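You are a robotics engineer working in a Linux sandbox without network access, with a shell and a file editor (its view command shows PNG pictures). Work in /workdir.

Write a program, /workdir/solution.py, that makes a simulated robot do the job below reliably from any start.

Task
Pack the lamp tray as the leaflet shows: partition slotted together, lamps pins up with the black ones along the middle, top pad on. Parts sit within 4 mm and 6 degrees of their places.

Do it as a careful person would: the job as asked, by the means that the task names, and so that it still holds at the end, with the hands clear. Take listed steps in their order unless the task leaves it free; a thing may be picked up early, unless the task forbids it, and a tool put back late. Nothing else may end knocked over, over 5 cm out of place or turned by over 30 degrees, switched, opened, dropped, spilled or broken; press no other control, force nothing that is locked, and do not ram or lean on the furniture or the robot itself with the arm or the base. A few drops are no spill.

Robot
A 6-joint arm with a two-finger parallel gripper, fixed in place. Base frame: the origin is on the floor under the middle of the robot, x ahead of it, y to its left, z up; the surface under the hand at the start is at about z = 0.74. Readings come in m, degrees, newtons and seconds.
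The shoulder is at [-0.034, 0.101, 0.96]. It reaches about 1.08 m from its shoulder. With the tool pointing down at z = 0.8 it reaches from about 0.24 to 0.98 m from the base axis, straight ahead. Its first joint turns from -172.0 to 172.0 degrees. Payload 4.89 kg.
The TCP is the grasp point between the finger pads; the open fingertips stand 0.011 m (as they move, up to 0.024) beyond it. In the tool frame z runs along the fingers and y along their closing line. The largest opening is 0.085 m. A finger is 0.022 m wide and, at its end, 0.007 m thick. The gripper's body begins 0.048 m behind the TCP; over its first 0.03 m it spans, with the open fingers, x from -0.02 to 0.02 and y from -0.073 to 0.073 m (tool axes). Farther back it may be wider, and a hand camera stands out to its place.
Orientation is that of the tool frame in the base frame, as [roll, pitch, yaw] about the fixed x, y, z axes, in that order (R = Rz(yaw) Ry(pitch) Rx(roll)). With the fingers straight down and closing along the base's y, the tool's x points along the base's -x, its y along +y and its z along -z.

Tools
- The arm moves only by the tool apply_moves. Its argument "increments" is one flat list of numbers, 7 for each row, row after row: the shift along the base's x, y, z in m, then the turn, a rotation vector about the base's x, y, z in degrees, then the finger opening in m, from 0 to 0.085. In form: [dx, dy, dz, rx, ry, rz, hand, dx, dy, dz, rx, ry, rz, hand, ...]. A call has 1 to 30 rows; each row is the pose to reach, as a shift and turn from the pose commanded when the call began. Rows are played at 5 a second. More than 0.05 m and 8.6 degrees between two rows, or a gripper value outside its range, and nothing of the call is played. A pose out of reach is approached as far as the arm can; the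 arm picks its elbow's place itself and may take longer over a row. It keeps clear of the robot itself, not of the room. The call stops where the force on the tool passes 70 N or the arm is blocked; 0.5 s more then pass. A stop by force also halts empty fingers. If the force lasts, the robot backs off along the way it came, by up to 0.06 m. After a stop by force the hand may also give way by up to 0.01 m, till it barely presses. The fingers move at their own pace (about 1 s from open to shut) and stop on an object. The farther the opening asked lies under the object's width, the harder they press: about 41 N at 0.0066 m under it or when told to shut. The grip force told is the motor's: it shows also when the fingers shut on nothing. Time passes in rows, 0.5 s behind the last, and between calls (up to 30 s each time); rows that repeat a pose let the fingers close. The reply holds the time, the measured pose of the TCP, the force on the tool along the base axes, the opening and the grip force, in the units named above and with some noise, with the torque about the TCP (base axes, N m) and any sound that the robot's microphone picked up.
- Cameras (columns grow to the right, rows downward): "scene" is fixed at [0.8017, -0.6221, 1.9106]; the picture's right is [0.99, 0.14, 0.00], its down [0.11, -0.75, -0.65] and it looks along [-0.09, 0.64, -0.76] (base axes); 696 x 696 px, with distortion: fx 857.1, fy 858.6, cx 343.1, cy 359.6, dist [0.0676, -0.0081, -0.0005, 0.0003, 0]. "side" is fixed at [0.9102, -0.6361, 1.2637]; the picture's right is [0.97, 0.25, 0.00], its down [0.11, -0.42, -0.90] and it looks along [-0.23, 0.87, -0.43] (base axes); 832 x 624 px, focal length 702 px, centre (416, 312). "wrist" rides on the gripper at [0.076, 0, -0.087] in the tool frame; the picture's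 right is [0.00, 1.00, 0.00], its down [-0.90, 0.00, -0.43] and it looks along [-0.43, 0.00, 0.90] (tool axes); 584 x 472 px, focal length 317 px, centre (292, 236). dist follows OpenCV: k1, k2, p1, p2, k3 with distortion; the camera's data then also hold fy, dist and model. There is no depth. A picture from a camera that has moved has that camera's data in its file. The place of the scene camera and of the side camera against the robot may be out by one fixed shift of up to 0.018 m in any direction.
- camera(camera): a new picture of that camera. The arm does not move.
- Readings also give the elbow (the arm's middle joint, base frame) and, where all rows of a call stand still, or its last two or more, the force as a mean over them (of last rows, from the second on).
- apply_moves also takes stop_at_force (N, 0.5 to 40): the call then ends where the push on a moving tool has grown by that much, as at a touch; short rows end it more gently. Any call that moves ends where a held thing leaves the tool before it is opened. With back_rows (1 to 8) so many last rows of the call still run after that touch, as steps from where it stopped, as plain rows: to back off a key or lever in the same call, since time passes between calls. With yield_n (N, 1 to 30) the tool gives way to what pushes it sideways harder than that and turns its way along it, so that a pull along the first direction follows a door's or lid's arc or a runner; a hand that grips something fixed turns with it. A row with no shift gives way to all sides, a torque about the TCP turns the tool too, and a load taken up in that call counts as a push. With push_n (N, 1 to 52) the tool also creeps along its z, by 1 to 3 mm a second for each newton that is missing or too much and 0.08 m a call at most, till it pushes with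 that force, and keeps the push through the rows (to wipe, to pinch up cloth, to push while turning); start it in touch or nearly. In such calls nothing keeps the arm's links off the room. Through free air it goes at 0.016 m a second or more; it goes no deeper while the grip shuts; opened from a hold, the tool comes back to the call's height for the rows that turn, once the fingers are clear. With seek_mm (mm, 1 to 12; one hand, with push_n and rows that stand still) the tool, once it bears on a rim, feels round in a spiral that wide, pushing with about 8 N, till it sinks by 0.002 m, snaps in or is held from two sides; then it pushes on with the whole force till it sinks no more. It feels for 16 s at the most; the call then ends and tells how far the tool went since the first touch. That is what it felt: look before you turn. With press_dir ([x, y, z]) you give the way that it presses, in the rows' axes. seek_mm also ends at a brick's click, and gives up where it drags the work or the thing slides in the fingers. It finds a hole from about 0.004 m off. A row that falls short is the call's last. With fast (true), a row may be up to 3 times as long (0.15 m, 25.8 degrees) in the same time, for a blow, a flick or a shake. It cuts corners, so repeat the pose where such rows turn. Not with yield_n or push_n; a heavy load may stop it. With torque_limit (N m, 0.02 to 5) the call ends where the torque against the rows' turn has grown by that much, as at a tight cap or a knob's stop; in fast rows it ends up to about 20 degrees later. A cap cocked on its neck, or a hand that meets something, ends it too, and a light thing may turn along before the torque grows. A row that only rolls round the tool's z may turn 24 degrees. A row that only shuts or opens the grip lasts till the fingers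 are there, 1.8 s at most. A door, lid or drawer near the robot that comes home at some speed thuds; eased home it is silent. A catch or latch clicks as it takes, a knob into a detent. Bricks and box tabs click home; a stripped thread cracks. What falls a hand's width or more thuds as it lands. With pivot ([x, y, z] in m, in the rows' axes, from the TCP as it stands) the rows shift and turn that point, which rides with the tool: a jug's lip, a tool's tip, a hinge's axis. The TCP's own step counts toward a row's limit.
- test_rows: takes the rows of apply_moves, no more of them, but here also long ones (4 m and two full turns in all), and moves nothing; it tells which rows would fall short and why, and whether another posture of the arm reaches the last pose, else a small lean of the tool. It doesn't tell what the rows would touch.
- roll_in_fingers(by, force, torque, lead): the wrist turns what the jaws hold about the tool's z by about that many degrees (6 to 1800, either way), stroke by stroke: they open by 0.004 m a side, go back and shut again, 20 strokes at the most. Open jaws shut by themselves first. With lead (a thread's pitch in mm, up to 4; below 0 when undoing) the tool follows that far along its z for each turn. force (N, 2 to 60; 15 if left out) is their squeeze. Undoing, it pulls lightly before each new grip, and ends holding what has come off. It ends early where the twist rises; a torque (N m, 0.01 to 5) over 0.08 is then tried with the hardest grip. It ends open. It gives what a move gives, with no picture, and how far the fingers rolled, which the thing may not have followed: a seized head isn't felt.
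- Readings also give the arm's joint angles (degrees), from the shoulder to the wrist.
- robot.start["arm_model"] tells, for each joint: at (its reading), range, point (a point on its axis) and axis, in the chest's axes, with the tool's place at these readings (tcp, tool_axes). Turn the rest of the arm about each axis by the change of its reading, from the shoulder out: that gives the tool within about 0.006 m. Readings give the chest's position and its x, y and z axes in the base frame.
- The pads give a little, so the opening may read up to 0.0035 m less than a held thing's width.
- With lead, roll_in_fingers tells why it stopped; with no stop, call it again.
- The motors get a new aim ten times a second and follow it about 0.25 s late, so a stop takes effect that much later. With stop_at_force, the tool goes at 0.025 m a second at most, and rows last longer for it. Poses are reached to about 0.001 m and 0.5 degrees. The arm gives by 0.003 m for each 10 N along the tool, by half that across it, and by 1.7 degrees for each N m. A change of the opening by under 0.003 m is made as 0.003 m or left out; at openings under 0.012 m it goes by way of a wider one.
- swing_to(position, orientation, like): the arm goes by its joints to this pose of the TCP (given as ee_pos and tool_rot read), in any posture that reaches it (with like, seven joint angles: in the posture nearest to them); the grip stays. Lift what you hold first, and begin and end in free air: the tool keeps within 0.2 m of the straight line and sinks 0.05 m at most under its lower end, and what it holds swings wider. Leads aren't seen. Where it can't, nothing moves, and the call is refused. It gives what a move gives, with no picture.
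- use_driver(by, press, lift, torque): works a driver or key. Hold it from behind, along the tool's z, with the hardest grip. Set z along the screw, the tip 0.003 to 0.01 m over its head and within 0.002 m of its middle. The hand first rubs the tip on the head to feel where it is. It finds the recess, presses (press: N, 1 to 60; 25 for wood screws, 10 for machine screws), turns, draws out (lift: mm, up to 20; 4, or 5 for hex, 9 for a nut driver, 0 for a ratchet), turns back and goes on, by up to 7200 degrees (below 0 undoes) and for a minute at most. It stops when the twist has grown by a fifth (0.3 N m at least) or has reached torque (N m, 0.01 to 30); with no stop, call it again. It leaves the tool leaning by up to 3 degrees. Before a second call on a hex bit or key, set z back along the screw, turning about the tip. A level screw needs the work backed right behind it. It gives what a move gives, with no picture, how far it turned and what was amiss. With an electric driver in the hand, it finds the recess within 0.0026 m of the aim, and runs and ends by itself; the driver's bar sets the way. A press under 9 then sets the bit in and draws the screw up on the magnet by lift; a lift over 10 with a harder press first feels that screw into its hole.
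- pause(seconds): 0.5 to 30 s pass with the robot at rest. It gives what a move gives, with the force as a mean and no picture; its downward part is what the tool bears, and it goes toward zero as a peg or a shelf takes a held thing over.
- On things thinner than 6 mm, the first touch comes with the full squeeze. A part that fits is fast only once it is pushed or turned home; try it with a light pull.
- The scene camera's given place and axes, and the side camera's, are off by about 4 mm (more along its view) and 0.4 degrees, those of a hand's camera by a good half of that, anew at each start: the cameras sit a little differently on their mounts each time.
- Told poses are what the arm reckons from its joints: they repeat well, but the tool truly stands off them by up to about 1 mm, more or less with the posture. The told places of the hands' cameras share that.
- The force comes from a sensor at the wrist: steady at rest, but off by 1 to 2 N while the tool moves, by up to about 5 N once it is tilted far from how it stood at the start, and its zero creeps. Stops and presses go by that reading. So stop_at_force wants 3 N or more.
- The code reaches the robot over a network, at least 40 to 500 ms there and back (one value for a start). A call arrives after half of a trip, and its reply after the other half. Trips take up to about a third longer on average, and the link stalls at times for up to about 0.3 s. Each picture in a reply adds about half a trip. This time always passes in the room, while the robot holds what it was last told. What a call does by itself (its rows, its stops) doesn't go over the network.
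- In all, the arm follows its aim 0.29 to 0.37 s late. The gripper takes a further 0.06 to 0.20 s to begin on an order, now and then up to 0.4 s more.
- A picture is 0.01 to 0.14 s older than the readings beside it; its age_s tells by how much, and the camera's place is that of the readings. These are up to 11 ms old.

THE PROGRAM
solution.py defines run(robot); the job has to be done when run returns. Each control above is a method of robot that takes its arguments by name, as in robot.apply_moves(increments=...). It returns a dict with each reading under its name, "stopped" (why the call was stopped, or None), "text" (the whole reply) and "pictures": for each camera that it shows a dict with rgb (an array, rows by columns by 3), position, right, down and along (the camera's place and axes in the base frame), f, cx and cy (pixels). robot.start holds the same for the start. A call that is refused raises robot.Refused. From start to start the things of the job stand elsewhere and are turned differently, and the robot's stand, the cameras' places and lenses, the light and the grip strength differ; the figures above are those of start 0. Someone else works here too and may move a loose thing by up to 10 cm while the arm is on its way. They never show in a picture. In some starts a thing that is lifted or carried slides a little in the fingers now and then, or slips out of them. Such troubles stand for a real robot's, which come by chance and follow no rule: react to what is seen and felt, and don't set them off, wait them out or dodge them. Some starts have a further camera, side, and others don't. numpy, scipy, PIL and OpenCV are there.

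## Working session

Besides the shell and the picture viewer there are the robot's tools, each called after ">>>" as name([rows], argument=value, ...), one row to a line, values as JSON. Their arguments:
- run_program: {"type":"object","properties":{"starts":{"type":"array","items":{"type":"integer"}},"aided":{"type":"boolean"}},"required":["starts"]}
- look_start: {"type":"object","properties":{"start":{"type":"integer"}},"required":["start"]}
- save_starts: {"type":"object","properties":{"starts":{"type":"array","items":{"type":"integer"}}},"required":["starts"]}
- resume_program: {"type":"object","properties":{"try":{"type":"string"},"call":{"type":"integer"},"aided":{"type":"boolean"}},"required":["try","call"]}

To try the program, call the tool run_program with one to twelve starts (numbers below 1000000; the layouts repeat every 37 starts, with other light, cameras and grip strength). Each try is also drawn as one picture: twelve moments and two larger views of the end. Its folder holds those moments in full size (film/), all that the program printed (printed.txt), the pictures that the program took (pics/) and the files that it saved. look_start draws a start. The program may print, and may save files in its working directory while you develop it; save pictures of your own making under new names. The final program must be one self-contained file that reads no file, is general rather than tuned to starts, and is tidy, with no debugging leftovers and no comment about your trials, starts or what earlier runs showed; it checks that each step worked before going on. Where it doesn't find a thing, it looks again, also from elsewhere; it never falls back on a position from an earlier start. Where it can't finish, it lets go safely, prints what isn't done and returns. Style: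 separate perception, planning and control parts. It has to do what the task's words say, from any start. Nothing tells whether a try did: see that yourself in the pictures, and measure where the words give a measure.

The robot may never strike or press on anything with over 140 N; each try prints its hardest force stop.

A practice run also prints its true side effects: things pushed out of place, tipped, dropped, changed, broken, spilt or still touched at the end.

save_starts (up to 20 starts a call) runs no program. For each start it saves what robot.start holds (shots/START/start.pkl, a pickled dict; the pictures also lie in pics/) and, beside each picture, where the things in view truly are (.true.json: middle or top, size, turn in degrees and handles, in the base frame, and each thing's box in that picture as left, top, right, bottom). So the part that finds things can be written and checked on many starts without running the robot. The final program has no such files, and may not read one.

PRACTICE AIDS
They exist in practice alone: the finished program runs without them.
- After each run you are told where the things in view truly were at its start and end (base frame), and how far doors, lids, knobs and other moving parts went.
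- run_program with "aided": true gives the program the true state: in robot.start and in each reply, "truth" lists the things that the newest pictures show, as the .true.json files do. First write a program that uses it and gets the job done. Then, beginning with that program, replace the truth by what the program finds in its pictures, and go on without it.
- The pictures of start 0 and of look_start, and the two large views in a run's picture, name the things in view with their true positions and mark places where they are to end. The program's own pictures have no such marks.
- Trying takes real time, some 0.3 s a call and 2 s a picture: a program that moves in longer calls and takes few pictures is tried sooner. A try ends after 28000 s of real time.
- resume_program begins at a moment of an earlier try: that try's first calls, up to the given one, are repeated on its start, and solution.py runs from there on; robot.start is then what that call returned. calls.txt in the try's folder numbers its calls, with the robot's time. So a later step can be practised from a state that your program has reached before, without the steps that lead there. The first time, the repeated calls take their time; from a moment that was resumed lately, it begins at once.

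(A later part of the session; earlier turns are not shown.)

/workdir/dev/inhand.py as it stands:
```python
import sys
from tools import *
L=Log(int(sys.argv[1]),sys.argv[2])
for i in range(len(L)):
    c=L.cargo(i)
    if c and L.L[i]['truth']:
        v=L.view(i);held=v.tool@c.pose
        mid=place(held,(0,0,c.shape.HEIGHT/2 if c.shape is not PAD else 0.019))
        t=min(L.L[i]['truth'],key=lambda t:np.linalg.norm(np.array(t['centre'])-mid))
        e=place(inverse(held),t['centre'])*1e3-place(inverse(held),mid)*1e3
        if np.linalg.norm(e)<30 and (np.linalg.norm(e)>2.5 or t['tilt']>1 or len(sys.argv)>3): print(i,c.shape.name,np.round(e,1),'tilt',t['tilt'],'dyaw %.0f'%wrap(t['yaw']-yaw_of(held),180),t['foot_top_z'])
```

>>> run_program(starts=[900010,900011,900012,900013,900014,900015,900016,900017], aided=true)

```text
start 900010: the program ran to its end; ended at 726 s after 345 calls; force stops 0; side effects: none; picture: runs/012_start900010/film.png
truly, at the start (base frame, m): lamp tray middle [0.665, 0.198, 0.764], turned -48.0 degrees; long partition strip middle [0.85, -0.065, 0.766], turned -42.0 degrees; long partition strip middle [0.873, -0.04, 0.766], turned -42.0 degrees; short partition strip middle [0.782, -0.141, 0.766], turned -42.0 degrees; short partition strip middle [0.804, -0.116, 0.766], turned -42.0 degrees; short partition strip middle [0.827, -0.091, 0.766], turned -42.0 degrees; white spot lamp middle [0.473, 0.174, 0.769], turned 12.0 degrees; white spot lamp middle [0.286, 0.364, 0.769], turned 167.0 degrees; white spot lamp middle [0.356, 0.308, 0.769], turned 98.0 degrees; white spot lamp middle [0.484, 0.307, 0.769], turned -9.0 degrees; black spot lamp middle [0.553, 0.079, 0.769], turned -172.0 degrees; black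 spot lamp middle [0.372, 0.433, 0.769], turned 28.0 degrees; black spot lamp middle [0.702, 0.415, 0.769], turned -65.0 degrees; black spot lamp middle [0.514, 0.465, 0.769], turned 42.0 degrees; white spot lamp middle [0.427, 0.245, 0.769], turned 158.0 degrees; white spot lamp middle [0.431, 0.495, 0.769], turned 90.0 degrees
truly, at the end (base frame, m): lamp tray middle [0.663, 0.197, 0.764], turned -48.0 degrees; long partition strip middle [0.643, 0.177, 0.762], turned -48.0 degrees; long partition strip middle [0.684, 0.216, 0.762], turned -48.0 degrees; short partition strip middle [0.701, 0.154, 0.762], turned 44.0 degrees; short partition strip middle [0.626, 0.239, 0.762], turned 44.0 degrees; short partition strip middle [0.663, 0.197, 0.762], turned 44.0 degrees; white spot lamp middle [0.566, 0.218, 0.773], turned -38.0 degrees; white spot lamp middle [0.286, 0.364, 0.769], turned 167.0 degrees; white spot lamp middle [0.764, 0.172, 0.773], turned 128.0 degrees; white spot lamp middle [0.687, 0.256, 0.773], turned -47.0 degrees; black spot lamp middle [0.605, 0.26, 0.773], turned 133.0 degrees; black spot lamp middle [0.72, 0.132, 0.773], turned -46.0 degrees; black spot lamp middle [0.644, 0.216, 0.773], turned -49.0 degrees; black spot lamp middle [0.681, 0.175, 0.773], turned -46.0 degrees; white spot lamp middle [0.726, 0.214, 0.773], turned 133.0 degrees; white spot lamp middle [0.55, 0.252, 0.817], turned 125.0 degrees
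                                                                                                                                                                                                                                                                                                                                                                                                                                                                                                                                                                                                                                                                                                                                                                                                                                                                                                                                                                                                                                                                                                                                                                                                                                                                                                                                                                                                                                                                                                                                                                                                                                                                                                                                                                                                                                                                                                                                                                                                                                                                                                                                                                                                                                                                                                                                                 
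SUMMARY packed 13 events ['SHORT 4', 'INJECT white lamp', 'SLIPPED white lamp 223 93', 'AGAIN white lamp', 'INJECT white lamp', 'SLIPPED white lamp 439 90', 'INJECT white lamp', 'SLIPPED white lamp 318 90']
cpu 21.323249212 calls 345 pics 86

start 900011: the program ran to its end; ended at 791 s after 385 calls; force stops 0; side effects: none; picture: runs/012_start900011/film.png
truly, at the start (base frame, m): lamp tray middle [0.772, 0.175, 0.764], turned -49.0 degrees; long partition strip middle [0.919, -0.072, 0.766], turned -42.0 degrees; long partition strip middle [0.942, -0.046, 0.766], turned -42.0 degrees; short partition strip middle [0.851, -0.148, 0.766], turned -42.0 degrees; short partition strip middle [0.874, -0.122, 0.766], turned -42.0 degrees; short partition strip middle [0.897, -0.097, 0.766], turned -42.0 degrees; white spot lamp middle [0.595, 0.112, 0.769], turned 62.0 degrees; white spot lamp middle [0.519, 0.206, 0.769], turned -141.0 degrees; white spot lamp middle [0.72, 0.029, 0.769], turned 44.0 degrees; white spot lamp middle [0.592, 0.255, 0.769], turned -8.0 degrees; black spot lamp middle [0.674, 0.336, 0.769], turned 0.0 degrees; black spot lamp middle [0.504, 0.309, 0.769], turned 114.0 degrees; black spot lamp middle [0.585, 0.391, 0.769], turned -100.0 degrees; black spot lamp middle [0.569, 0.495, 0.769], turned 132.0 degrees; white spot lamp middle [0.785, 0.397, 0.769], turned 95.0 degrees; white spot lamp middle [0.49, 0.427, 0.769], turned -18.0 degrees
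truly, at the end (base frame, m): lamp tray middle [0.772, 0.175, 0.764], turned -48.0 degrees; long partition strip middle [0.75, 0.156, 0.762], turned -49.0 degrees; long partition strip middle [0.793, 0.194, 0.762], turned -49.0 degrees; short partition strip middle [0.809, 0.132, 0.762], turned 42.0 degrees; short partition strip middle [0.734, 0.218, 0.762], turned 42.0 degrees; short partition strip middle [0.771, 0.175, 0.762], turned 42.0 degrees; white spot lamp middle [0.796, 0.234, 0.773], turned 133.0 degrees; white spot lamp middle [0.871, 0.148, 0.773], turned 135.0 degrees; white spot lamp middle [0.758, 0.276, 0.773], turned 132.0 degrees; white spot lamp middle [0.833, 0.191, 0.773], turned -48.0 degrees; black spot lamp middle [0.828, 0.111, 0.773], turned -47.0 degrees; black spot lamp middle [0.752, 0.196, 0.773], turned 132.0 degrees; black spot lamp middle [0.714, 0.239, 0.773], turned -50.0 degrees; black spot lamp middle [0.79, 0.154, 0.773], turned 132.0 degrees; white spot lamp middle [0.876, 0.294, 0.769], turned 73.0 degrees; white spot lamp middle [0.49, 0.427, 0.769], turned -18.0 degrees
                                                                                                                                                                                                                                                                                                                                                                                                                                                                                                                                                                                                                                                                                                                                                                                                                                                                                                                                                                                                                                                                                                                                                                                                                                                                                                               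                                                                                                                                                                                                                                                                                                                                                                                                                                                                                                                                                                                                                                                                                                                                                                                                                                                                                                                                                                                                 
SUMMARY packed 13 events ['INJECT white lamp', 'SLIPPED white lamp 270 89', 'AGAIN white lamp', 'INJECT black lamp', 'SLIPPED black lamp 150 98', 'AGAIN black lamp', 'NOTFOUND black lamp', 'INJECT white lamp', 'SLIPPED white lamp 331 89']
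cpu 20.707197304 calls 385 pics 100

start 900012: the program ran to its end; ended at 583 s after 248 calls; force stops 0; side effects: none; picture: runs/012_start900012/film.png
truly, at the start (base frame, m): lamp tray middle [0.645, 0.194, 0.764], turned 163.0 degrees; long partition strip middle [0.862, -0.016, 0.766], turned -32.0 degrees; long partition strip middle [0.88, 0.013, 0.766], turned -32.0 degrees; short partition strip middle [0.808, -0.103, 0.766], turned -32.0 degrees; short partition strip middle [0.826, -0.074, 0.766], turned -32.0 degrees; short partition strip middle [0.844, -0.045, 0.766], turned -32.0 degrees; white spot lamp middle [0.726, 0.412, 0.769], turned -7.0 degrees; white spot lamp middle [0.358, 0.343, 0.769], turned 132.0 degrees; white spot lamp middle [0.502, 0.332, 0.769], turned -137.0 degrees; white spot lamp middle [0.517, 0.455, 0.769], turned -82.0 degrees; black spot lamp middle [0.434, 0.261, 0.769], turned 57.0 degrees; black spot lamp middle [0.381, 0.457, 0.769], turned 21.0 degrees; black spot lamp middle [0.612, 0.437, 0.769], turned 124.0 degrees; black spot lamp middle [0.635, 0.548, 0.769], turned 5.0 degrees; white spot lamp middle [0.44, 0.38, 0.769], turned -105.0 degrees; white spot lamp middle [0.44, 0.523, 0.769], turned -155.0 degrees
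truly, at the end (base frame, m): lamp tray middle [0.645, 0.192, 0.764], turned 164.0 degrees; long partition strip middle [0.637, 0.165, 0.762], turned -16.0 degrees; long partition strip middle [0.653, 0.219, 0.762], turned -16.0 degrees; short partition strip middle [0.7, 0.176, 0.762], turned 73.0 degrees; short partition strip middle [0.591, 0.208, 0.762], turned 73.0 degrees; short partition strip middle [0.645, 0.192, 0.762], turned 73.0 degrees; white spot lamp middle [0.69, 0.391, 0.757], turned 30.0 degrees; white spot lamp middle [0.358, 0.343, 0.769], turned 132.0 degrees; white spot lamp middle [0.578, 0.27, 0.773], turned 163.0 degrees; white spot lamp middle [0.546, 0.417, 0.769], turned -103.0 degrees; black spot lamp middle [0.434, 0.261, 0.769], turned 57.0 degrees; black spot lamp middle [0.381, 0.457, 0.769], turned 21.0 degrees; black spot lamp middle [0.612, 0.437, 0.769], turned 125.0 degrees; black spot lamp middle [0.635, 0.548, 0.769], turned 5.0 degrees; white spot lamp middle [0.633, 0.254, 0.773], turned 163.0 degrees; white spot lamp middle [0.44, 0.523, 0.769], turned -155.0 degrees
                                                                                                                                                                                                                                                                                                                                                                                                                                                                                                                                                                                                                                                                                                                                                                                                                                                                                                                                                                                                                                                                                                                                                                                                                                                                                                                   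                                                                                                                                                                                                                                                                                                                                                                                                                                                                                                                                                                                                                                                                                                                                                                                                                                                                                                                                                                                                                    
SUMMARY packed 7 events ['INJECT white lamp', 'SLIPPED white lamp 136 90', 'REGRIP white lamp', 'INJECT white lamp', 'SLIPPED white lamp 206 90', 'AGAIN white lamp', 'INJECT white lamp', 'SLIPPED white lamp 141 189']
cpu 17.332878102 calls 248 pics 69

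start 900013: the program ran to its end; ended at 1278 s after 643 calls; force stops 0; side effects: none; picture: runs/012_start900013/film.png
truly, at the start (base frame, m): lamp tray middle [0.758, 0.2, 0.764], turned 40.0 degrees; long partition strip middle [0.861, -0.065, 0.766], turned -43.0 degrees; long partition strip middle [0.884, -0.04, 0.766], turned -43.0 degrees; short partition strip middle [0.792, -0.14, 0.766], turned -43.0 degrees; short partition strip middle [0.815, -0.115, 0.766], turned -43.0 degrees; short partition strip middle [0.838, -0.09, 0.766], turned -43.0 degrees; white spot lamp middle [0.529, 0.178, 0.769], turned 52.0 degrees; white spot lamp middle [0.324, 0.302, 0.769], turned -124.0 degrees; white spot lamp middle [0.666, 0.036, 0.769], turned -117.0 degrees; white spot lamp middle [0.558, 0.428, 0.769], turned -59.0 degrees; black spot lamp middle [0.455, 0.249, 0.769], turned -103.0 degrees; black spot lamp middle [0.374, 0.423, 0.769], turned 153.0 degrees; black spot lamp middle [0.556, 0.31, 0.769], turned 70.0 degrees; black spot lamp middle [0.625, 0.47, 0.769], turned -125.0 degrees; white spot lamp middle [0.486, 0.387, 0.769], turned 141.0 degrees; white spot lamp middle [0.457, 0.467, 0.769], turned 40.0 degrees
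truly, at the end (base frame, m): lamp tray middle [0.759, 0.2, 0.764], turned 40.0 degrees; long partition strip middle [0.74, 0.222, 0.762], turned 40.0 degrees; long partition strip middle [0.777, 0.179, 0.762], turned 40.0 degrees; short partition strip middle [0.715, 0.163, 0.762], turned -50.0 degrees; short partition strip middle [0.802, 0.237, 0.762], turned -50.0 degrees; short partition strip middle [0.758, 0.2, 0.762], turned -48.0 degrees; white spot lamp middle [0.817, 0.175, 0.773], turned 38.0 degrees; white spot lamp middle [0.324, 0.302, 0.769], turned -124.0 degrees; white spot lamp middle [0.861, 0.211, 0.773], turned -139.0 degrees; white spot lamp middle [0.778, 0.137, 0.781], turned -140.0 degrees; black spot lamp middle [0.455, 0.249, 0.769], turned -103.0 degrees; black spot lamp middle [0.374, 0.423, 0.769], turned 153.0 degrees; black spot lamp middle [0.556, 0.31, 0.769], turned 70.0 degrees; black spot lamp middle [0.625, 0.47, 0.769], turned -125.0 degrees; white spot lamp middle [0.487, 0.387, 0.769], turned 142.0 degrees; white spot lamp middle [0.457, 0.466, 0.769], turned 32.0 degrees
                                                                                                                                                                                                                                                                                                                                                                                                                                                                                                                                                                                                                                                                                                                                                                                                                                                                                                                                                                                                                                                                                                                                                                                                                                                                                                                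                                                                                                                                                                                                                                                                                                                                                                                                                         
SUMMARY packed 7 events ['SHORT 38', 'SHORT 34', 'SHORT 33', 'SHORT 34', 'SHORT 35', 'SHORT 35', 'PUTBACK long strip', 'AGAIN long strip', 'SHORT 5', 'INJECT white lamp', 'SLIPPED white lamp 372 90', 'AGAIN white lamp', 'SHORT 60', 'SHORT 59', 'SHORT 59', 'SHORT 58', 'SHORT 53', 'SHORT 53', 'PUTBACK white lamp', 'AGAIN white lamp', 'SHORT 53', 'SHORT 53', 'SHORT 53', 'SHORT 52', 'SHORT 53', 'SHORT 53', 'PUTBACK white lamp', 'AGAIN white lamp', 'SHORT 53', 'SHORT 53', 'SHORT 53', 'SHORT 53', 'SHORT 53', 'SHORT 53', 'PUTBACK white lamp', 'AGAIN white lamp', 'SHORT 53', 'SHORT 53', 'SHORT 53', 'SHORT 53', 'SHORT 53', 'SHORT 53', 'PUTBACK white lamp', 'AGAIN white lamp', 'SHORT 53', 'SHORT 53', 'SHORT 53', 'SHORT 53', 'SHORT 53', 'SHORT 53', 'PUTBACK white lamp', 'AGAIN white lamp']
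cpu 24.156264373 calls 643 pics 125

start 900014: the program ran to its end; ended at 680 s after 346 calls; force stops 0; side effects: none; picture: runs/012_start900014/film.png
truly, at the start (base frame, m): lamp tray middle [0.734, 0.065, 0.764], turned -38.0 degrees; long partition strip middle [0.915, -0.206, 0.766], turned -47.0 degrees; long partition strip middle [0.94, -0.183, 0.766], turned -47.0 degrees; short partition strip middle [0.84, -0.275, 0.766], turned -47.0 degrees; short partition strip middle [0.865, -0.252, 0.766], turned -47.0 degrees; short partition strip middle [0.89, -0.229, 0.766], turned -47.0 degrees; white spot lamp middle [0.497, 0.101, 0.769], turned 138.0 degrees; white spot lamp middle [0.361, 0.219, 0.769], turned 6.0 degrees; white spot lamp middle [0.822, 0.216, 0.769], turned -96.0 degrees; white spot lamp middle [0.47, 0.239, 0.769], turned -161.0 degrees; black spot lamp middle [0.419, 0.137, 0.769], turned -24.0 degrees; black spot lamp middle [0.62, 0.258, 0.769], turned -152.0 degrees; black spot lamp middle [0.54, 0.015, 0.769], turned -56.0 degrees; black spot lamp middle [0.679, 0.478, 0.769], turned 103.0 degrees; white spot lamp middle [0.637, -0.066, 0.769], turned 38.0 degrees; white spot lamp middle [0.574, 0.18, 0.769], turned -157.0 degrees
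truly, at the end (base frame, m): lamp tray middle [0.734, 0.065, 0.764], turned -37.0 degrees; long partition strip middle [0.717, 0.041, 0.762], turned -37.0 degrees; long partition strip middle [0.752, 0.087, 0.762], turned -37.0 degrees; short partition strip middle [0.78, 0.03, 0.762], turned 52.0 degrees; short partition strip middle [0.689, 0.098, 0.762], turned 53.0 degrees; short partition strip middle [0.735, 0.064, 0.762], turned 53.0 degrees; white spot lamp middle [0.791, 0.092, 0.773], turned 142.0 degrees; white spot lamp middle [0.361, 0.219, 0.769], turned 6.0 degrees; white spot lamp middle [0.822, 0.216, 0.769], turned -96.0 degrees; white spot lamp middle [0.836, 0.059, 0.773], turned 145.0 degrees; black spot lamp middle [0.617, 0.101, 0.817], turned -33.0 degrees; black spot lamp middle [0.665, 0.117, 0.773], turned 144.0 degrees; black spot lamp middle [0.71, 0.082, 0.773], turned -37.0 degrees; black spot lamp middle [0.757, 0.045, 0.773], turned 153.0 degrees; white spot lamp middle [0.7, 0.161, 0.773], turned -37.0 degrees; white spot lamp middle [0.745, 0.128, 0.773], turned 143.0 degrees
                                                                                                                                                                                                                                                                                                                                                                                                                                                                                                                                                                                                                                                                                                                                                                                                                                                                                                                                                                                                                                                                                                                                                                                                                                                                                                                  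                                                                                                                                                                                                                                                                                                                                                                                                                                                                                                                                                                                                                                                                                                                                                                                                                                                                                                                                                                                                                      
SUMMARY packed 11 events ['INJECT black lamp', 'SLIPPED black lamp 180 90', 'AGAIN black lamp', 'INJECT black lamp', 'SLIPPED black lamp 312 91', 'AGAIN black lamp', 'INJECT black lamp', 'SLIPPED black lamp 448 90']
cpu 18.190128195 calls 346 pics 89

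start 900015: the program ran to its end; ended at 1412 s after 668 calls; force stops 0; side effects: none; picture: runs/012_start900015/film.png
truly, at the start (base frame, m): lamp tray middle [0.761, 0.063, 0.764], turned -46.0 degrees; long partition strip middle [0.9, -0.198, 0.766], turned -33.0 degrees; long partition strip middle [0.918, -0.17, 0.766], turned -33.0 degrees; short partition strip middle [0.845, -0.284, 0.766], turned -33.0 degrees; short partition strip middle [0.863, -0.255, 0.766], turned -33.0 degrees; short partition strip middle [0.881, -0.227, 0.766], turned -33.0 degrees; white spot lamp middle [0.495, 0.225, 0.769], turned 38.0 degrees; white spot lamp middle [0.378, 0.146, 0.769], turned -86.0 degrees; white spot lamp middle [0.496, 0.088, 0.769], turned -158.0 degrees; white spot lamp middle [0.568, 0.174, 0.769], turned -73.0 degrees; black spot lamp middle [0.623, -0.046, 0.769], turned -150.0 degrees; black spot lamp middle [0.696, 0.299, 0.769], turned -60.0 degrees; black spot lamp middle [0.719, 0.412, 0.769], turned 134.0 degrees; black spot lamp middle [0.634, 0.365, 0.769], turned 131.0 degrees; white spot lamp middle [0.447, 0.305, 0.769], turned 17.0 degrees; white spot lamp middle [0.616, 0.249, 0.769], turned -12.0 degrees
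truly, at the end (base frame, m): lamp tray middle [0.761, 0.063, 0.764], turned -46.0 degrees; long partition strip middle [0.74, 0.043, 0.762], turned -46.0 degrees; long partition strip middle [0.783, 0.082, 0.762], turned -46.0 degrees; short partition strip middle [0.801, 0.022, 0.762], turned 43.0 degrees; short partition strip middle [0.722, 0.104, 0.762], turned 42.0 degrees; short partition strip middle [0.761, 0.063, 0.762], turned 43.0 degrees; white spot lamp middle [0.862, 0.041, 0.773], turned -45.0 degrees; white spot lamp middle [0.378, 0.146, 0.769], turned -86.0 degrees; white spot lamp middle [0.821, 0.082, 0.773], turned 135.0 degrees; white spot lamp middle [0.783, 0.123, 0.773], turned -48.0 degrees; black spot lamp middle [0.702, 0.125, 0.773], turned 133.0 degrees; black spot lamp middle [0.737, 0.084, 0.773], turned -49.0 degrees; black spot lamp middle [0.78, 0.041, 0.773], turned 133.0 degrees; black spot lamp middle [0.778, 0.086, 0.799], turned 98.0 degrees; white spot lamp middle [0.447, 0.305, 0.769], turned 17.0 degrees; white spot lamp middle [0.611, 0.258, 0.769], turned -16.0 degrees
                                                                                                                                                                                                                                                                                                                                                                                                                                                                                                                                                                                                                                                                                                                                                                                                                                                                                                                                                                                                                                                                                                                                                                                                                                                                                                               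                                                                                                                                                                                                                                                                                                                                                                                                                                                                                                                                                                                                                                                                                                                                                                                                                                                                                                                                                     
SUMMARY packed 12 events ['SLIPPED white lamp 29 267', 'AGAIN white lamp', 'INJECT black lamp', 'SLIPPED black lamp 369 91', 'AGAIN black lamp', 'NOTFOUND black lamp', 'NOTFOUND black lamp', 'NOTFOUND black lamp', 'NOTFOUND black lamp', 'NOTFOUND black lamp', 'NOTFOUND black lamp']
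cpu 44.428144164 calls 668 pics 239

start 900016: the program ran to its end; ended at 486 s after 239 calls; force stops 0; side effects: none; picture: runs/012_start900016/film.png
truly, at the start (base frame, m): lamp tray middle [0.796, 0.039, 0.764], turned -46.0 degrees; long partition strip middle [0.908, -0.213, 0.766], turned -46.0 degrees; long partition strip middle [0.932, -0.189, 0.766], turned -46.0 degrees; short partition strip middle [0.835, -0.284, 0.766], turned -46.0 degrees; short partition strip middle [0.859, -0.26, 0.766], turned -46.0 degrees; short partition strip middle [0.884, -0.237, 0.766], turned -46.0 degrees; white spot lamp middle [0.547, 0.021, 0.769], turned 0.0 degrees; white spot lamp middle [0.393, 0.098, 0.769], turned 120.0 degrees; white spot lamp middle [0.751, -0.18, 0.769], turned -167.0 degrees; white spot lamp middle [0.723, 0.238, 0.769], turned -113.0 degrees; black spot lamp middle [0.515, 0.108, 0.769], turned -160.0 degrees; black spot lamp middle [0.46, 0.23, 0.769], turned 5.0 degrees; black spot lamp middle [0.625, 0.119, 0.769], turned 43.0 degrees; black spot lamp middle [0.642, 0.453, 0.769], turned 78.0 degrees; white spot lamp middle [0.672, -0.049, 0.769], turned -72.0 degrees; white spot lamp middle [0.568, 0.26, 0.769], turned 173.0 degrees
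truly, at the end (base frame, m): lamp tray middle [0.795, 0.039, 0.764], turned -47.0 degrees; long partition strip middle [0.772, 0.021, 0.784], turned -47.0 degrees; long partition strip middle [0.816, 0.058, 0.762], turned -47.0 degrees; short partition strip middle [0.837, -0.284, 0.766], turned -45.0 degrees; short partition strip middle [0.861, -0.26, 0.766], turned -45.0 degrees; short partition strip middle [0.885, -0.236, 0.766], turned -45.0 degrees; white spot lamp middle [0.547, 0.021, 0.769], turned 0.0 degrees; white spot lamp middle [0.393, 0.098, 0.769], turned 120.0 degrees; white spot lamp middle [0.751, -0.18, 0.769], turned -167.0 degrees; white spot lamp middle [0.723, 0.238, 0.769], turned -113.0 degrees; black spot lamp middle [0.515, 0.108, 0.769], turned -160.0 degrees; black spot lamp middle [0.46, 0.23, 0.769], turned 5.0 degrees; black spot lamp middle [0.625, 0.119, 0.769], turned 43.0 degrees; black spot lamp middle [0.642, 0.453, 0.769], turned 78.0 degrees; white spot lamp middle [0.672, -0.049, 0.769], turned -72.0 degrees; white spot lamp middle [0.568, 0.26, 0.769], turned 173.0 degrees
                                                                                                                                                                                                                                                                                                                                                                                                                                                                                                                                                                                                                                                                                                                                                                                                                                                                                                                                                                                                                                                                                                                                                                                                                                                                                                           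                                                                                                                                                                                                                                                                                                                                                                                                                                                                                                                                                                                                                                                                                                                                                                                                                                                                                                                                                                                                                                              
SUMMARY packed 1 events ['SLIPPED long strip 82 281', 'AGAIN long strip', 'NOTFOUND long strip', 'SHORT 14', 'AGAIN long strip', 'NOTFOUND long strip', 'NOTFOUND long strip', 'NOTFOUND long strip']
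cpu 89.232460017 calls 239 pics 101

start 900017: the program ran to its end; ended at 1193 s after 586 calls; force stops 0; side effects: none; picture: runs/012_start900017/film.png
truly, at the start (base frame, m): lamp tray middle [0.825, 0.231, 0.764], turned -45.0 degrees; long partition strip middle [0.938, -0.034, 0.766], turned -41.0 degrees; long partition strip middle [0.96, -0.008, 0.766], turned -41.0 degrees; short partition strip middle [0.871, -0.111, 0.766], turned -41.0 degrees; short partition strip middle [0.893, -0.085, 0.766], turned -41.0 degrees; short partition strip middle [0.915, -0.06, 0.766], turned -41.0 degrees; white spot lamp middle [0.715, 0.114, 0.769], turned 81.0 degrees; white spot lamp middle [0.439, 0.35, 0.769], turned -180.0 degrees; white spot lamp middle [0.653, 0.312, 0.769], turned -45.0 degrees; white spot lamp middle [0.622, 0.425, 0.769], turned -82.0 degrees; black spot lamp middle [0.555, 0.225, 0.769], turned 92.0 degrees; black spot lamp middle [0.504, 0.425, 0.769], turned 10.0 degrees; black spot lamp middle [0.621, 0.16, 0.769], turned 137.0 degrees; black spot lamp middle [0.776, 0.599, 0.769], turned -123.0 degrees; white spot lamp middle [0.567, 0.348, 0.769], turned 155.0 degrees; white spot lamp middle [0.566, 0.49, 0.769], turned -166.0 degrees
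truly, at the end (base frame, m): lamp tray middle [0.828, 0.228, 0.764], turned -45.0 degrees; long partition strip middle [0.808, 0.207, 0.762], turned -45.0 degrees; long partition strip middle [0.847, 0.249, 0.762], turned -45.0 degrees; short partition strip middle [0.867, 0.187, 0.762], turned 48.0 degrees; short partition strip middle [0.787, 0.268, 0.762], turned 47.0 degrees; short partition strip middle [0.828, 0.228, 0.762], turned 47.0 degrees; white spot lamp middle [0.715, 0.114, 0.769], turned 81.0 degrees; white spot lamp middle [0.439, 0.351, 0.769], turned -179.0 degrees; white spot lamp middle [0.807, 0.328, 0.773], turned -45.0 degrees; white spot lamp middle [0.848, 0.288, 0.773], turned -43.0 degrees; black spot lamp middle [0.555, 0.225, 0.769], turned 92.0 degrees; black spot lamp middle [0.504, 0.425, 0.769], turned 10.0 degrees; black spot lamp middle [0.621, 0.16, 0.769], turned 137.0 degrees; black spot lamp middle [0.776, 0.599, 0.769], turned -123.0 degrees; white spot lamp middle [0.887, 0.248, 0.773], turned 134.0 degrees; white spot lamp middle [0.566, 0.491, 0.769], turned -165.0 degrees
                                                                                                                                                                                                                                                                                                                                                                                                                                                                                                                                                                                                                                                                                                                                                                                                                                                                                                                                                                                                                                                                                                                                                                                                                                                                                                            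                                                                                                                                                                                                                                                                                                                                                                                                                                                                                                                                                          
SUMMARY packed 8 events ['INJECT white lamp', 'SLIPPED white lamp 390 91', 'AGAIN white lamp', 'SHORT 56', 'SHORT 57', 'SHORT 55', 'SHORT 57', 'SHORT 56', 'SHORT 57', 'PUTBACK white lamp', 'AGAIN white lamp', 'SHORT 56', 'SHORT 56', 'SHORT 57', 'SHORT 55', 'SHORT 57', 'SHORT 56', 'PUTBACK white lamp', 'AGAIN white lamp', 'SHORT 57', 'SHORT 56', 'SHORT 57', 'SHORT 56', 'SHORT 56', 'SHORT 56', 'PUTBACK white lamp', 'AGAIN white lamp', 'SHORT 56', 'SHORT 56', 'SHORT 57', 'SHORT 55', 'SHORT 55', 'SHORT 55', 'PUTBACK white lamp', 'AGAIN white lamp', 'SHORT 55', 'SHORT 55', 'SHORT 55', 'SHORT 54', 'SHORT 54', 'SHORT 54', 'PUTBACK white lamp', 'AGAIN white lamp']
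cpu 23.289373825 calls 586 pics 120
```

View /workdir/v/b.png

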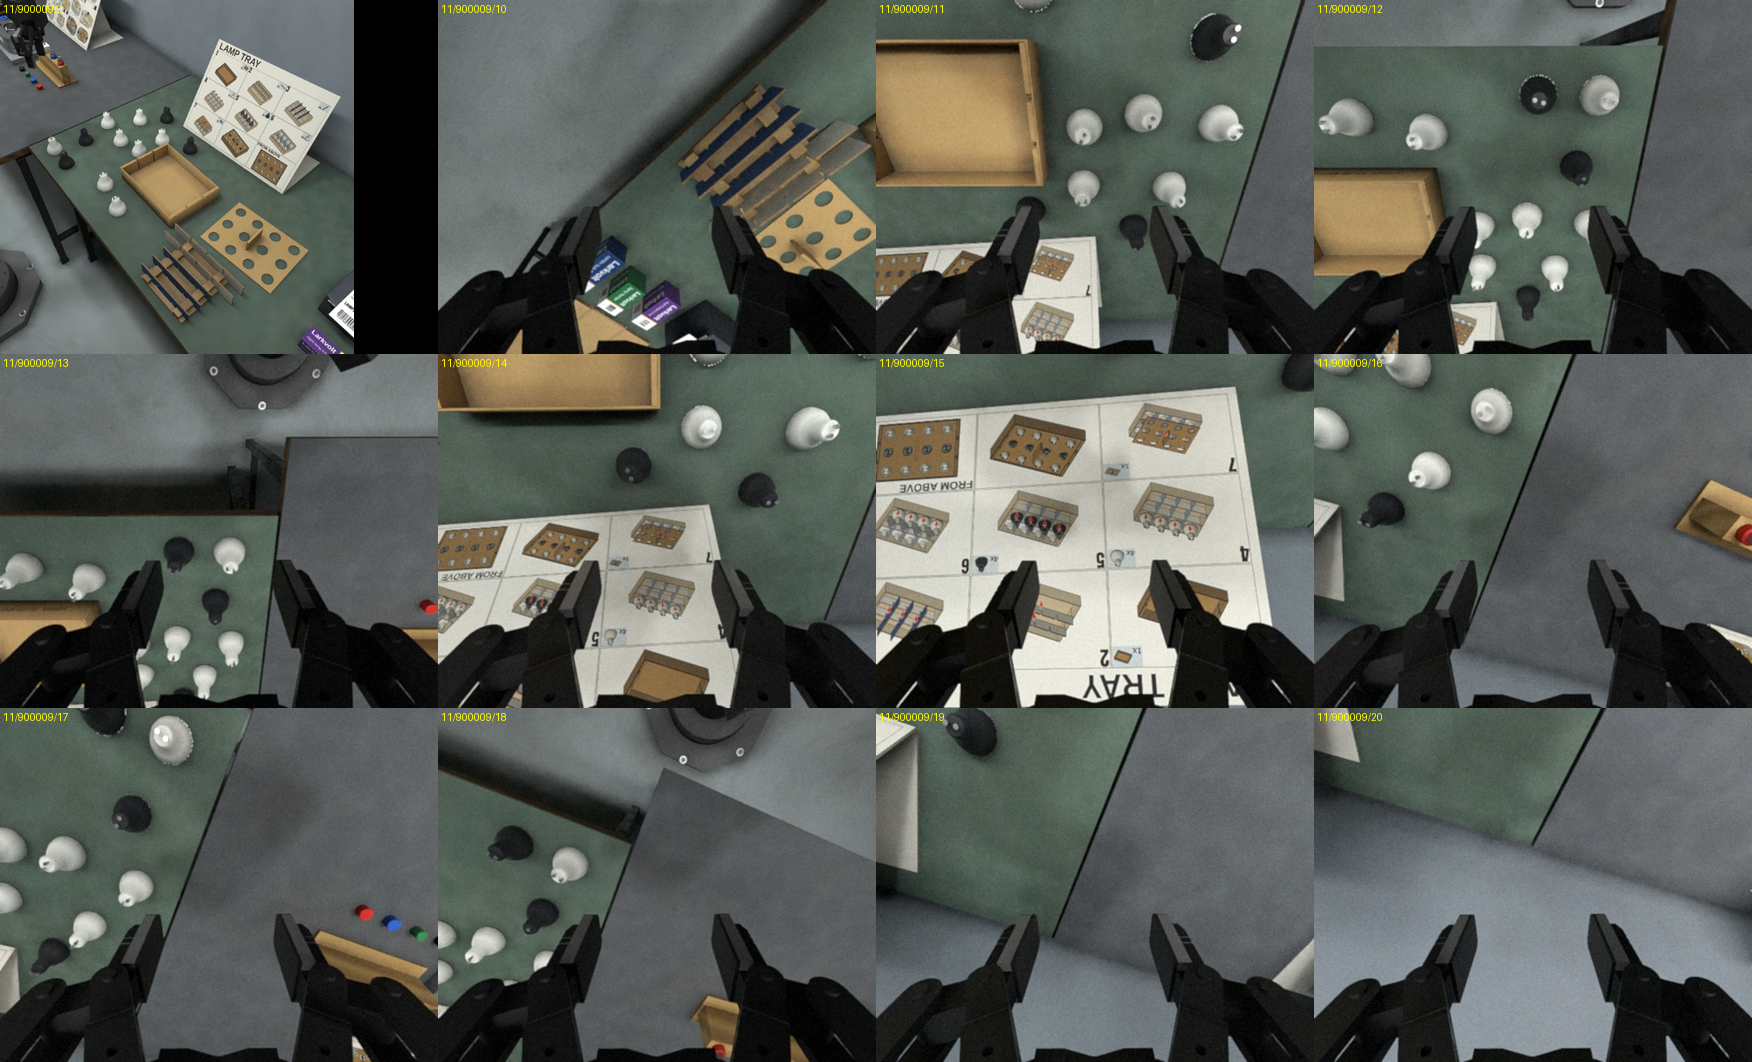

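```bash
cd /workdir
grep -v "^ *$" runs/012_start900013/printed.txt | awk '/strip Fit/{f=1} f' | grep -v "STOP" | cut -c1-120 | head -24; echo; grep -v "^ *$" runs/012_start900016/printed.txt | awk '/SLIPPED/{f=1} f' | grep -v "^PIC.*wrist.*xx" | grep -B1 -v "^PIC\|rack" | cut -c1-120 | head -60; python3 dev/inhand.py 12 900013 | head -4;  python3 dev/inhand.py 12 900016 | head -5
```

```text
    strip Fit([884.4 -40.3 747.6 | 0.0 0.0 -42.7] 0.91 0.11mm)
PIC 13 call 26 wrist t 50.1
    above [0.9 0.1 0.0 | 0.0 0.0 -0.0] 0.9149 0.0002
    gripped 0.0029
PIC 14 call 34 wrist t 68.3
    tray [0.2 0.0 0.0 | 0.0 0.0 0.0] 0.9627 0.0000
    lowered 0.0005 (-0.6000 0.7000 1.1000) (-0.1100 -0.0900 0.0200)
PIC 15 call 43 wrist t 89.4
    tray [-0.1 -0.0 0.0 | 0.0 0.0 0.1] 0.9556 0.0000
    packed long strip [0.0 0.0 -1.0 | 0.0 -0.5 -0.0] 0.8000
PIC 16 call 45 wrist t 92.6
    rack [837.6 -91.1 739.6 | 0.0 0.0 -43.0] (1.0000 0.9216 0.8491 0.8654)
    strip Fit([862.1 -66.4 747.6 | 0.0 0.0 -42.7] 0.87 0.30mm)
PIC 17 call 47 wrist t 94.8
    above [-0.5 -0.1 0.0 | 0.0 0.0 0.0] 0.8723 0.0002
    gripped 0.0029
PIC 18 call 54 wrist t 110.5
    tray [-0.3 0.1 0.0 | 0.0 0.0 -0.0] 0.9508 0.0000
    lowered 0.0379 (-0.6000 0.2000 0.4000) (-0.0500 -0.0500 0.0000)
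    SHORT 38
PIC 19 call 62 wrist t 126.3
    tray [0.1 -0.0 0.0 | 0.0 0.0 0.4] 0.7695 0.0000
    lowered 0.0338 (-0.4000 0.3000 0.4000) (-0.0300 -0.0600 0.0100)
    SHORT 34

    SLIPPED long strip 82 281 [907.9 -213.0 869.3 | 69.9 165.8 -0.1]
--
PIC 22 call 61 wrist t 114.0
    tray [-0.0 -0.1 0.0 | 0.0 0.0 0.0] 0.7009 0.0001
    packed long strip [-0.0 0.0 -0.5 | -0.0 -5.0 0.0] 0.0400
PIC 23 call 63 wrist t 116.6
    tray [-0.1 -0.2 0.0 | 0.0 0.0 0.0] 0.9088 0.0000
    packed long strip [0.0 0.0 25.0 | -0.0 0.2 -0.0] 0.0100
PIC 24 call 65 wrist t 120.1
    tray [0.0 0.0 0.0 | 0.0 0.0 -0.0] 0.8633 0.0000
    packed long strip [-0.0 0.0 4.0 | -0.0 -5.0 0.0] 0.0000
    AGAIN long strip
--
    rack [884.4 -235.7 740.2 | 0.0 0.0 -45.0] (1.0000 0.9608 0.8627 0.9286)
    strip Fit([917.4 -220.6 748.2 | 0.0 0.0 -44.4] 0.93 10.00mm)
--
    rack [884.4 -237.7 740.2 | 0.0 0.0 -45.0] (0.9111 0.9634 0.9375 0.9231)
    strip Fit([917.0 -220.1 748.2 | 0.0 0.0 -44.3] 0.92 10.00mm)
--
    rack [884.4 -237.7 740.2 | 0.0 0.0 -45.0] (0.9091 0.9444 0.9333 0.9444)
    strip Fit([910.8 -214.1 748.2 | 0.0 0.0 -44.2] 0.94 0.51mm)
    NOTFOUND long strip
--
    rack [884.4 -235.7 740.2 | 0.0 0.0 -45.0] (1.0000 0.9020 0.9020 0.9100)
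    strip Fit([914.0 -217.2 748.2 | 0.0 0.0 -44.3] 0.91 0.21mm)
PIC 32 call 81 wrist t 145.7
    above [0.0 -0.1 0.0 | 0.0 0.0 -0.2] 0.8723 0.0020
    gripped 0.0027
PIC 33 call 88 wrist t 159.9
    tray [0.3 -0.2 0.0 | 0.0 0.0 -0.0] 1.0000 0.0000
STOP call 92 stopped in row 20: the force on the tool changed by as much as was asked; the commanded po [0.7742, 0.0188,
    lowered 0.0146 (0.3000 -0.4000 0.4000) (0.0900 0.0600 -0.0300)
STOP call 94 stopped in row 5: the force on the tool changed by as much as was asked; the commanded pos [0.775, 0.0186, 
    pushed 0.0144 (0.8000 0.0000 1.2000) (0.0800 0.1400 -0.0100)
    SHORT 14
PIC 34 call 100 wrist t 185.5
    tray [0.1 0.1 0.0 | 0.0 0.0 -0.1] 0.8089 0.0001
    packed long strip [0.0 0.0 25.0 | -0.0 4.5 0.0] 0.2400
PIC 35 call 102 wrist t 188.2
    tray [0.1 0.1 0.0 | 0.0 0.0 -0.0] 0.9051 0.0000
    packed long strip [0.0 0.0 23.5 | -0.0 5.0 0.0] 0.2300
PIC 36 call 104 wrist t 191.7
    tray [0.4 -0.1 0.0 | 0.0 0.0 -0.0] 0.8237 0.0000
    packed long strip [0.0 0.0 25.0 | 0.0 5.0 0.0] 0.2400
    AGAIN long strip
--
    rack [884.4 -235.7 740.2 | 0.0 0.0 -45.0] (0.9286 0.9467 0.9444 0.0000)
    NOTFOUND long strip
--
PIC 70 call 175 wrist t 342.6
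    NOTFOUND long strip
--
PIC 100 call 239 wrist t 485.4
    NOTFOUND long strip
Not done: a long strip could not be put into its place
SUMMARY packed 1 events ['SLIPPED long strip 82 281', 'AGAIN long strip', 'NOTFOUND long strip', 'SHORT 14', 'AGAIN long
cpu 89.232460017 calls 239 pics 101
18 long strip [ -2.1   0.4 -13.6] tilt 0 dyaw 0 [0.82, 0.857]
19 long strip [ -3.3  -0.2 -13.5] tilt 9 dyaw -0 [0.803, 0.875]
20 long strip [ -4.1   0.5 -13.4] tilt 11 dyaw -0 [0.799, 0.878]
21 long strip [ -3.9   0.  -12.9] tilt 10 dyaw 0 [0.799, 0.878]
33 long strip [-4.2  0.2  6.5] tilt 5 dyaw -0 [0.832, 0.887]
```

```bash
cd /workdir && ls && wc -l src/*.py dev/*.py && cat dev/build.sh
```

```text
dev
pics
runs
shots
solution.py
src
start0
v
   317 src/a_parts.py
   466 src/b_perception.py
   306 src/c_planning.py
   115 src/d_control.py
   430 src/e_job.py
    59 dev/ba0.py
    24 dev/base.py
    13 dev/cam0.py
    11 dev/colors.py
     9 dev/drops.py
     9 dev/ends.py
    86 dev/footer.py
    11 dev/inhand.py
    10 dev/mont.py
    16 dev/multi.py
     4 dev/show.py
  1720 dev/sol.py
    21 dev/summ.py
    22 dev/t1.py
     8 dev/t10.py
     9 dev/t11.py
    10 dev/t12.py
    31 dev/t13.py
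    14 dev/t14.py
    12 dev/t15.py
     7 dev/t16.py
    48 dev/t17.py
    13 dev/t18.py
    37 dev/t19.py
    44 dev/t2.py
    19 dev/t20.py
    21 dev/t21.py
     7 dev/t22.py
    11 dev/t3.py
    33 dev/t4.py
     6 dev/t5.py
    13 dev/t6.py
     6 dev/t7.py
    23 dev/t8.py
     5 dev/t9.py
    39 dev/tools.py
  4065 total
cd /workdir; cat src/*.py dev/footer.py > ${1:-dev/sol.py}
```

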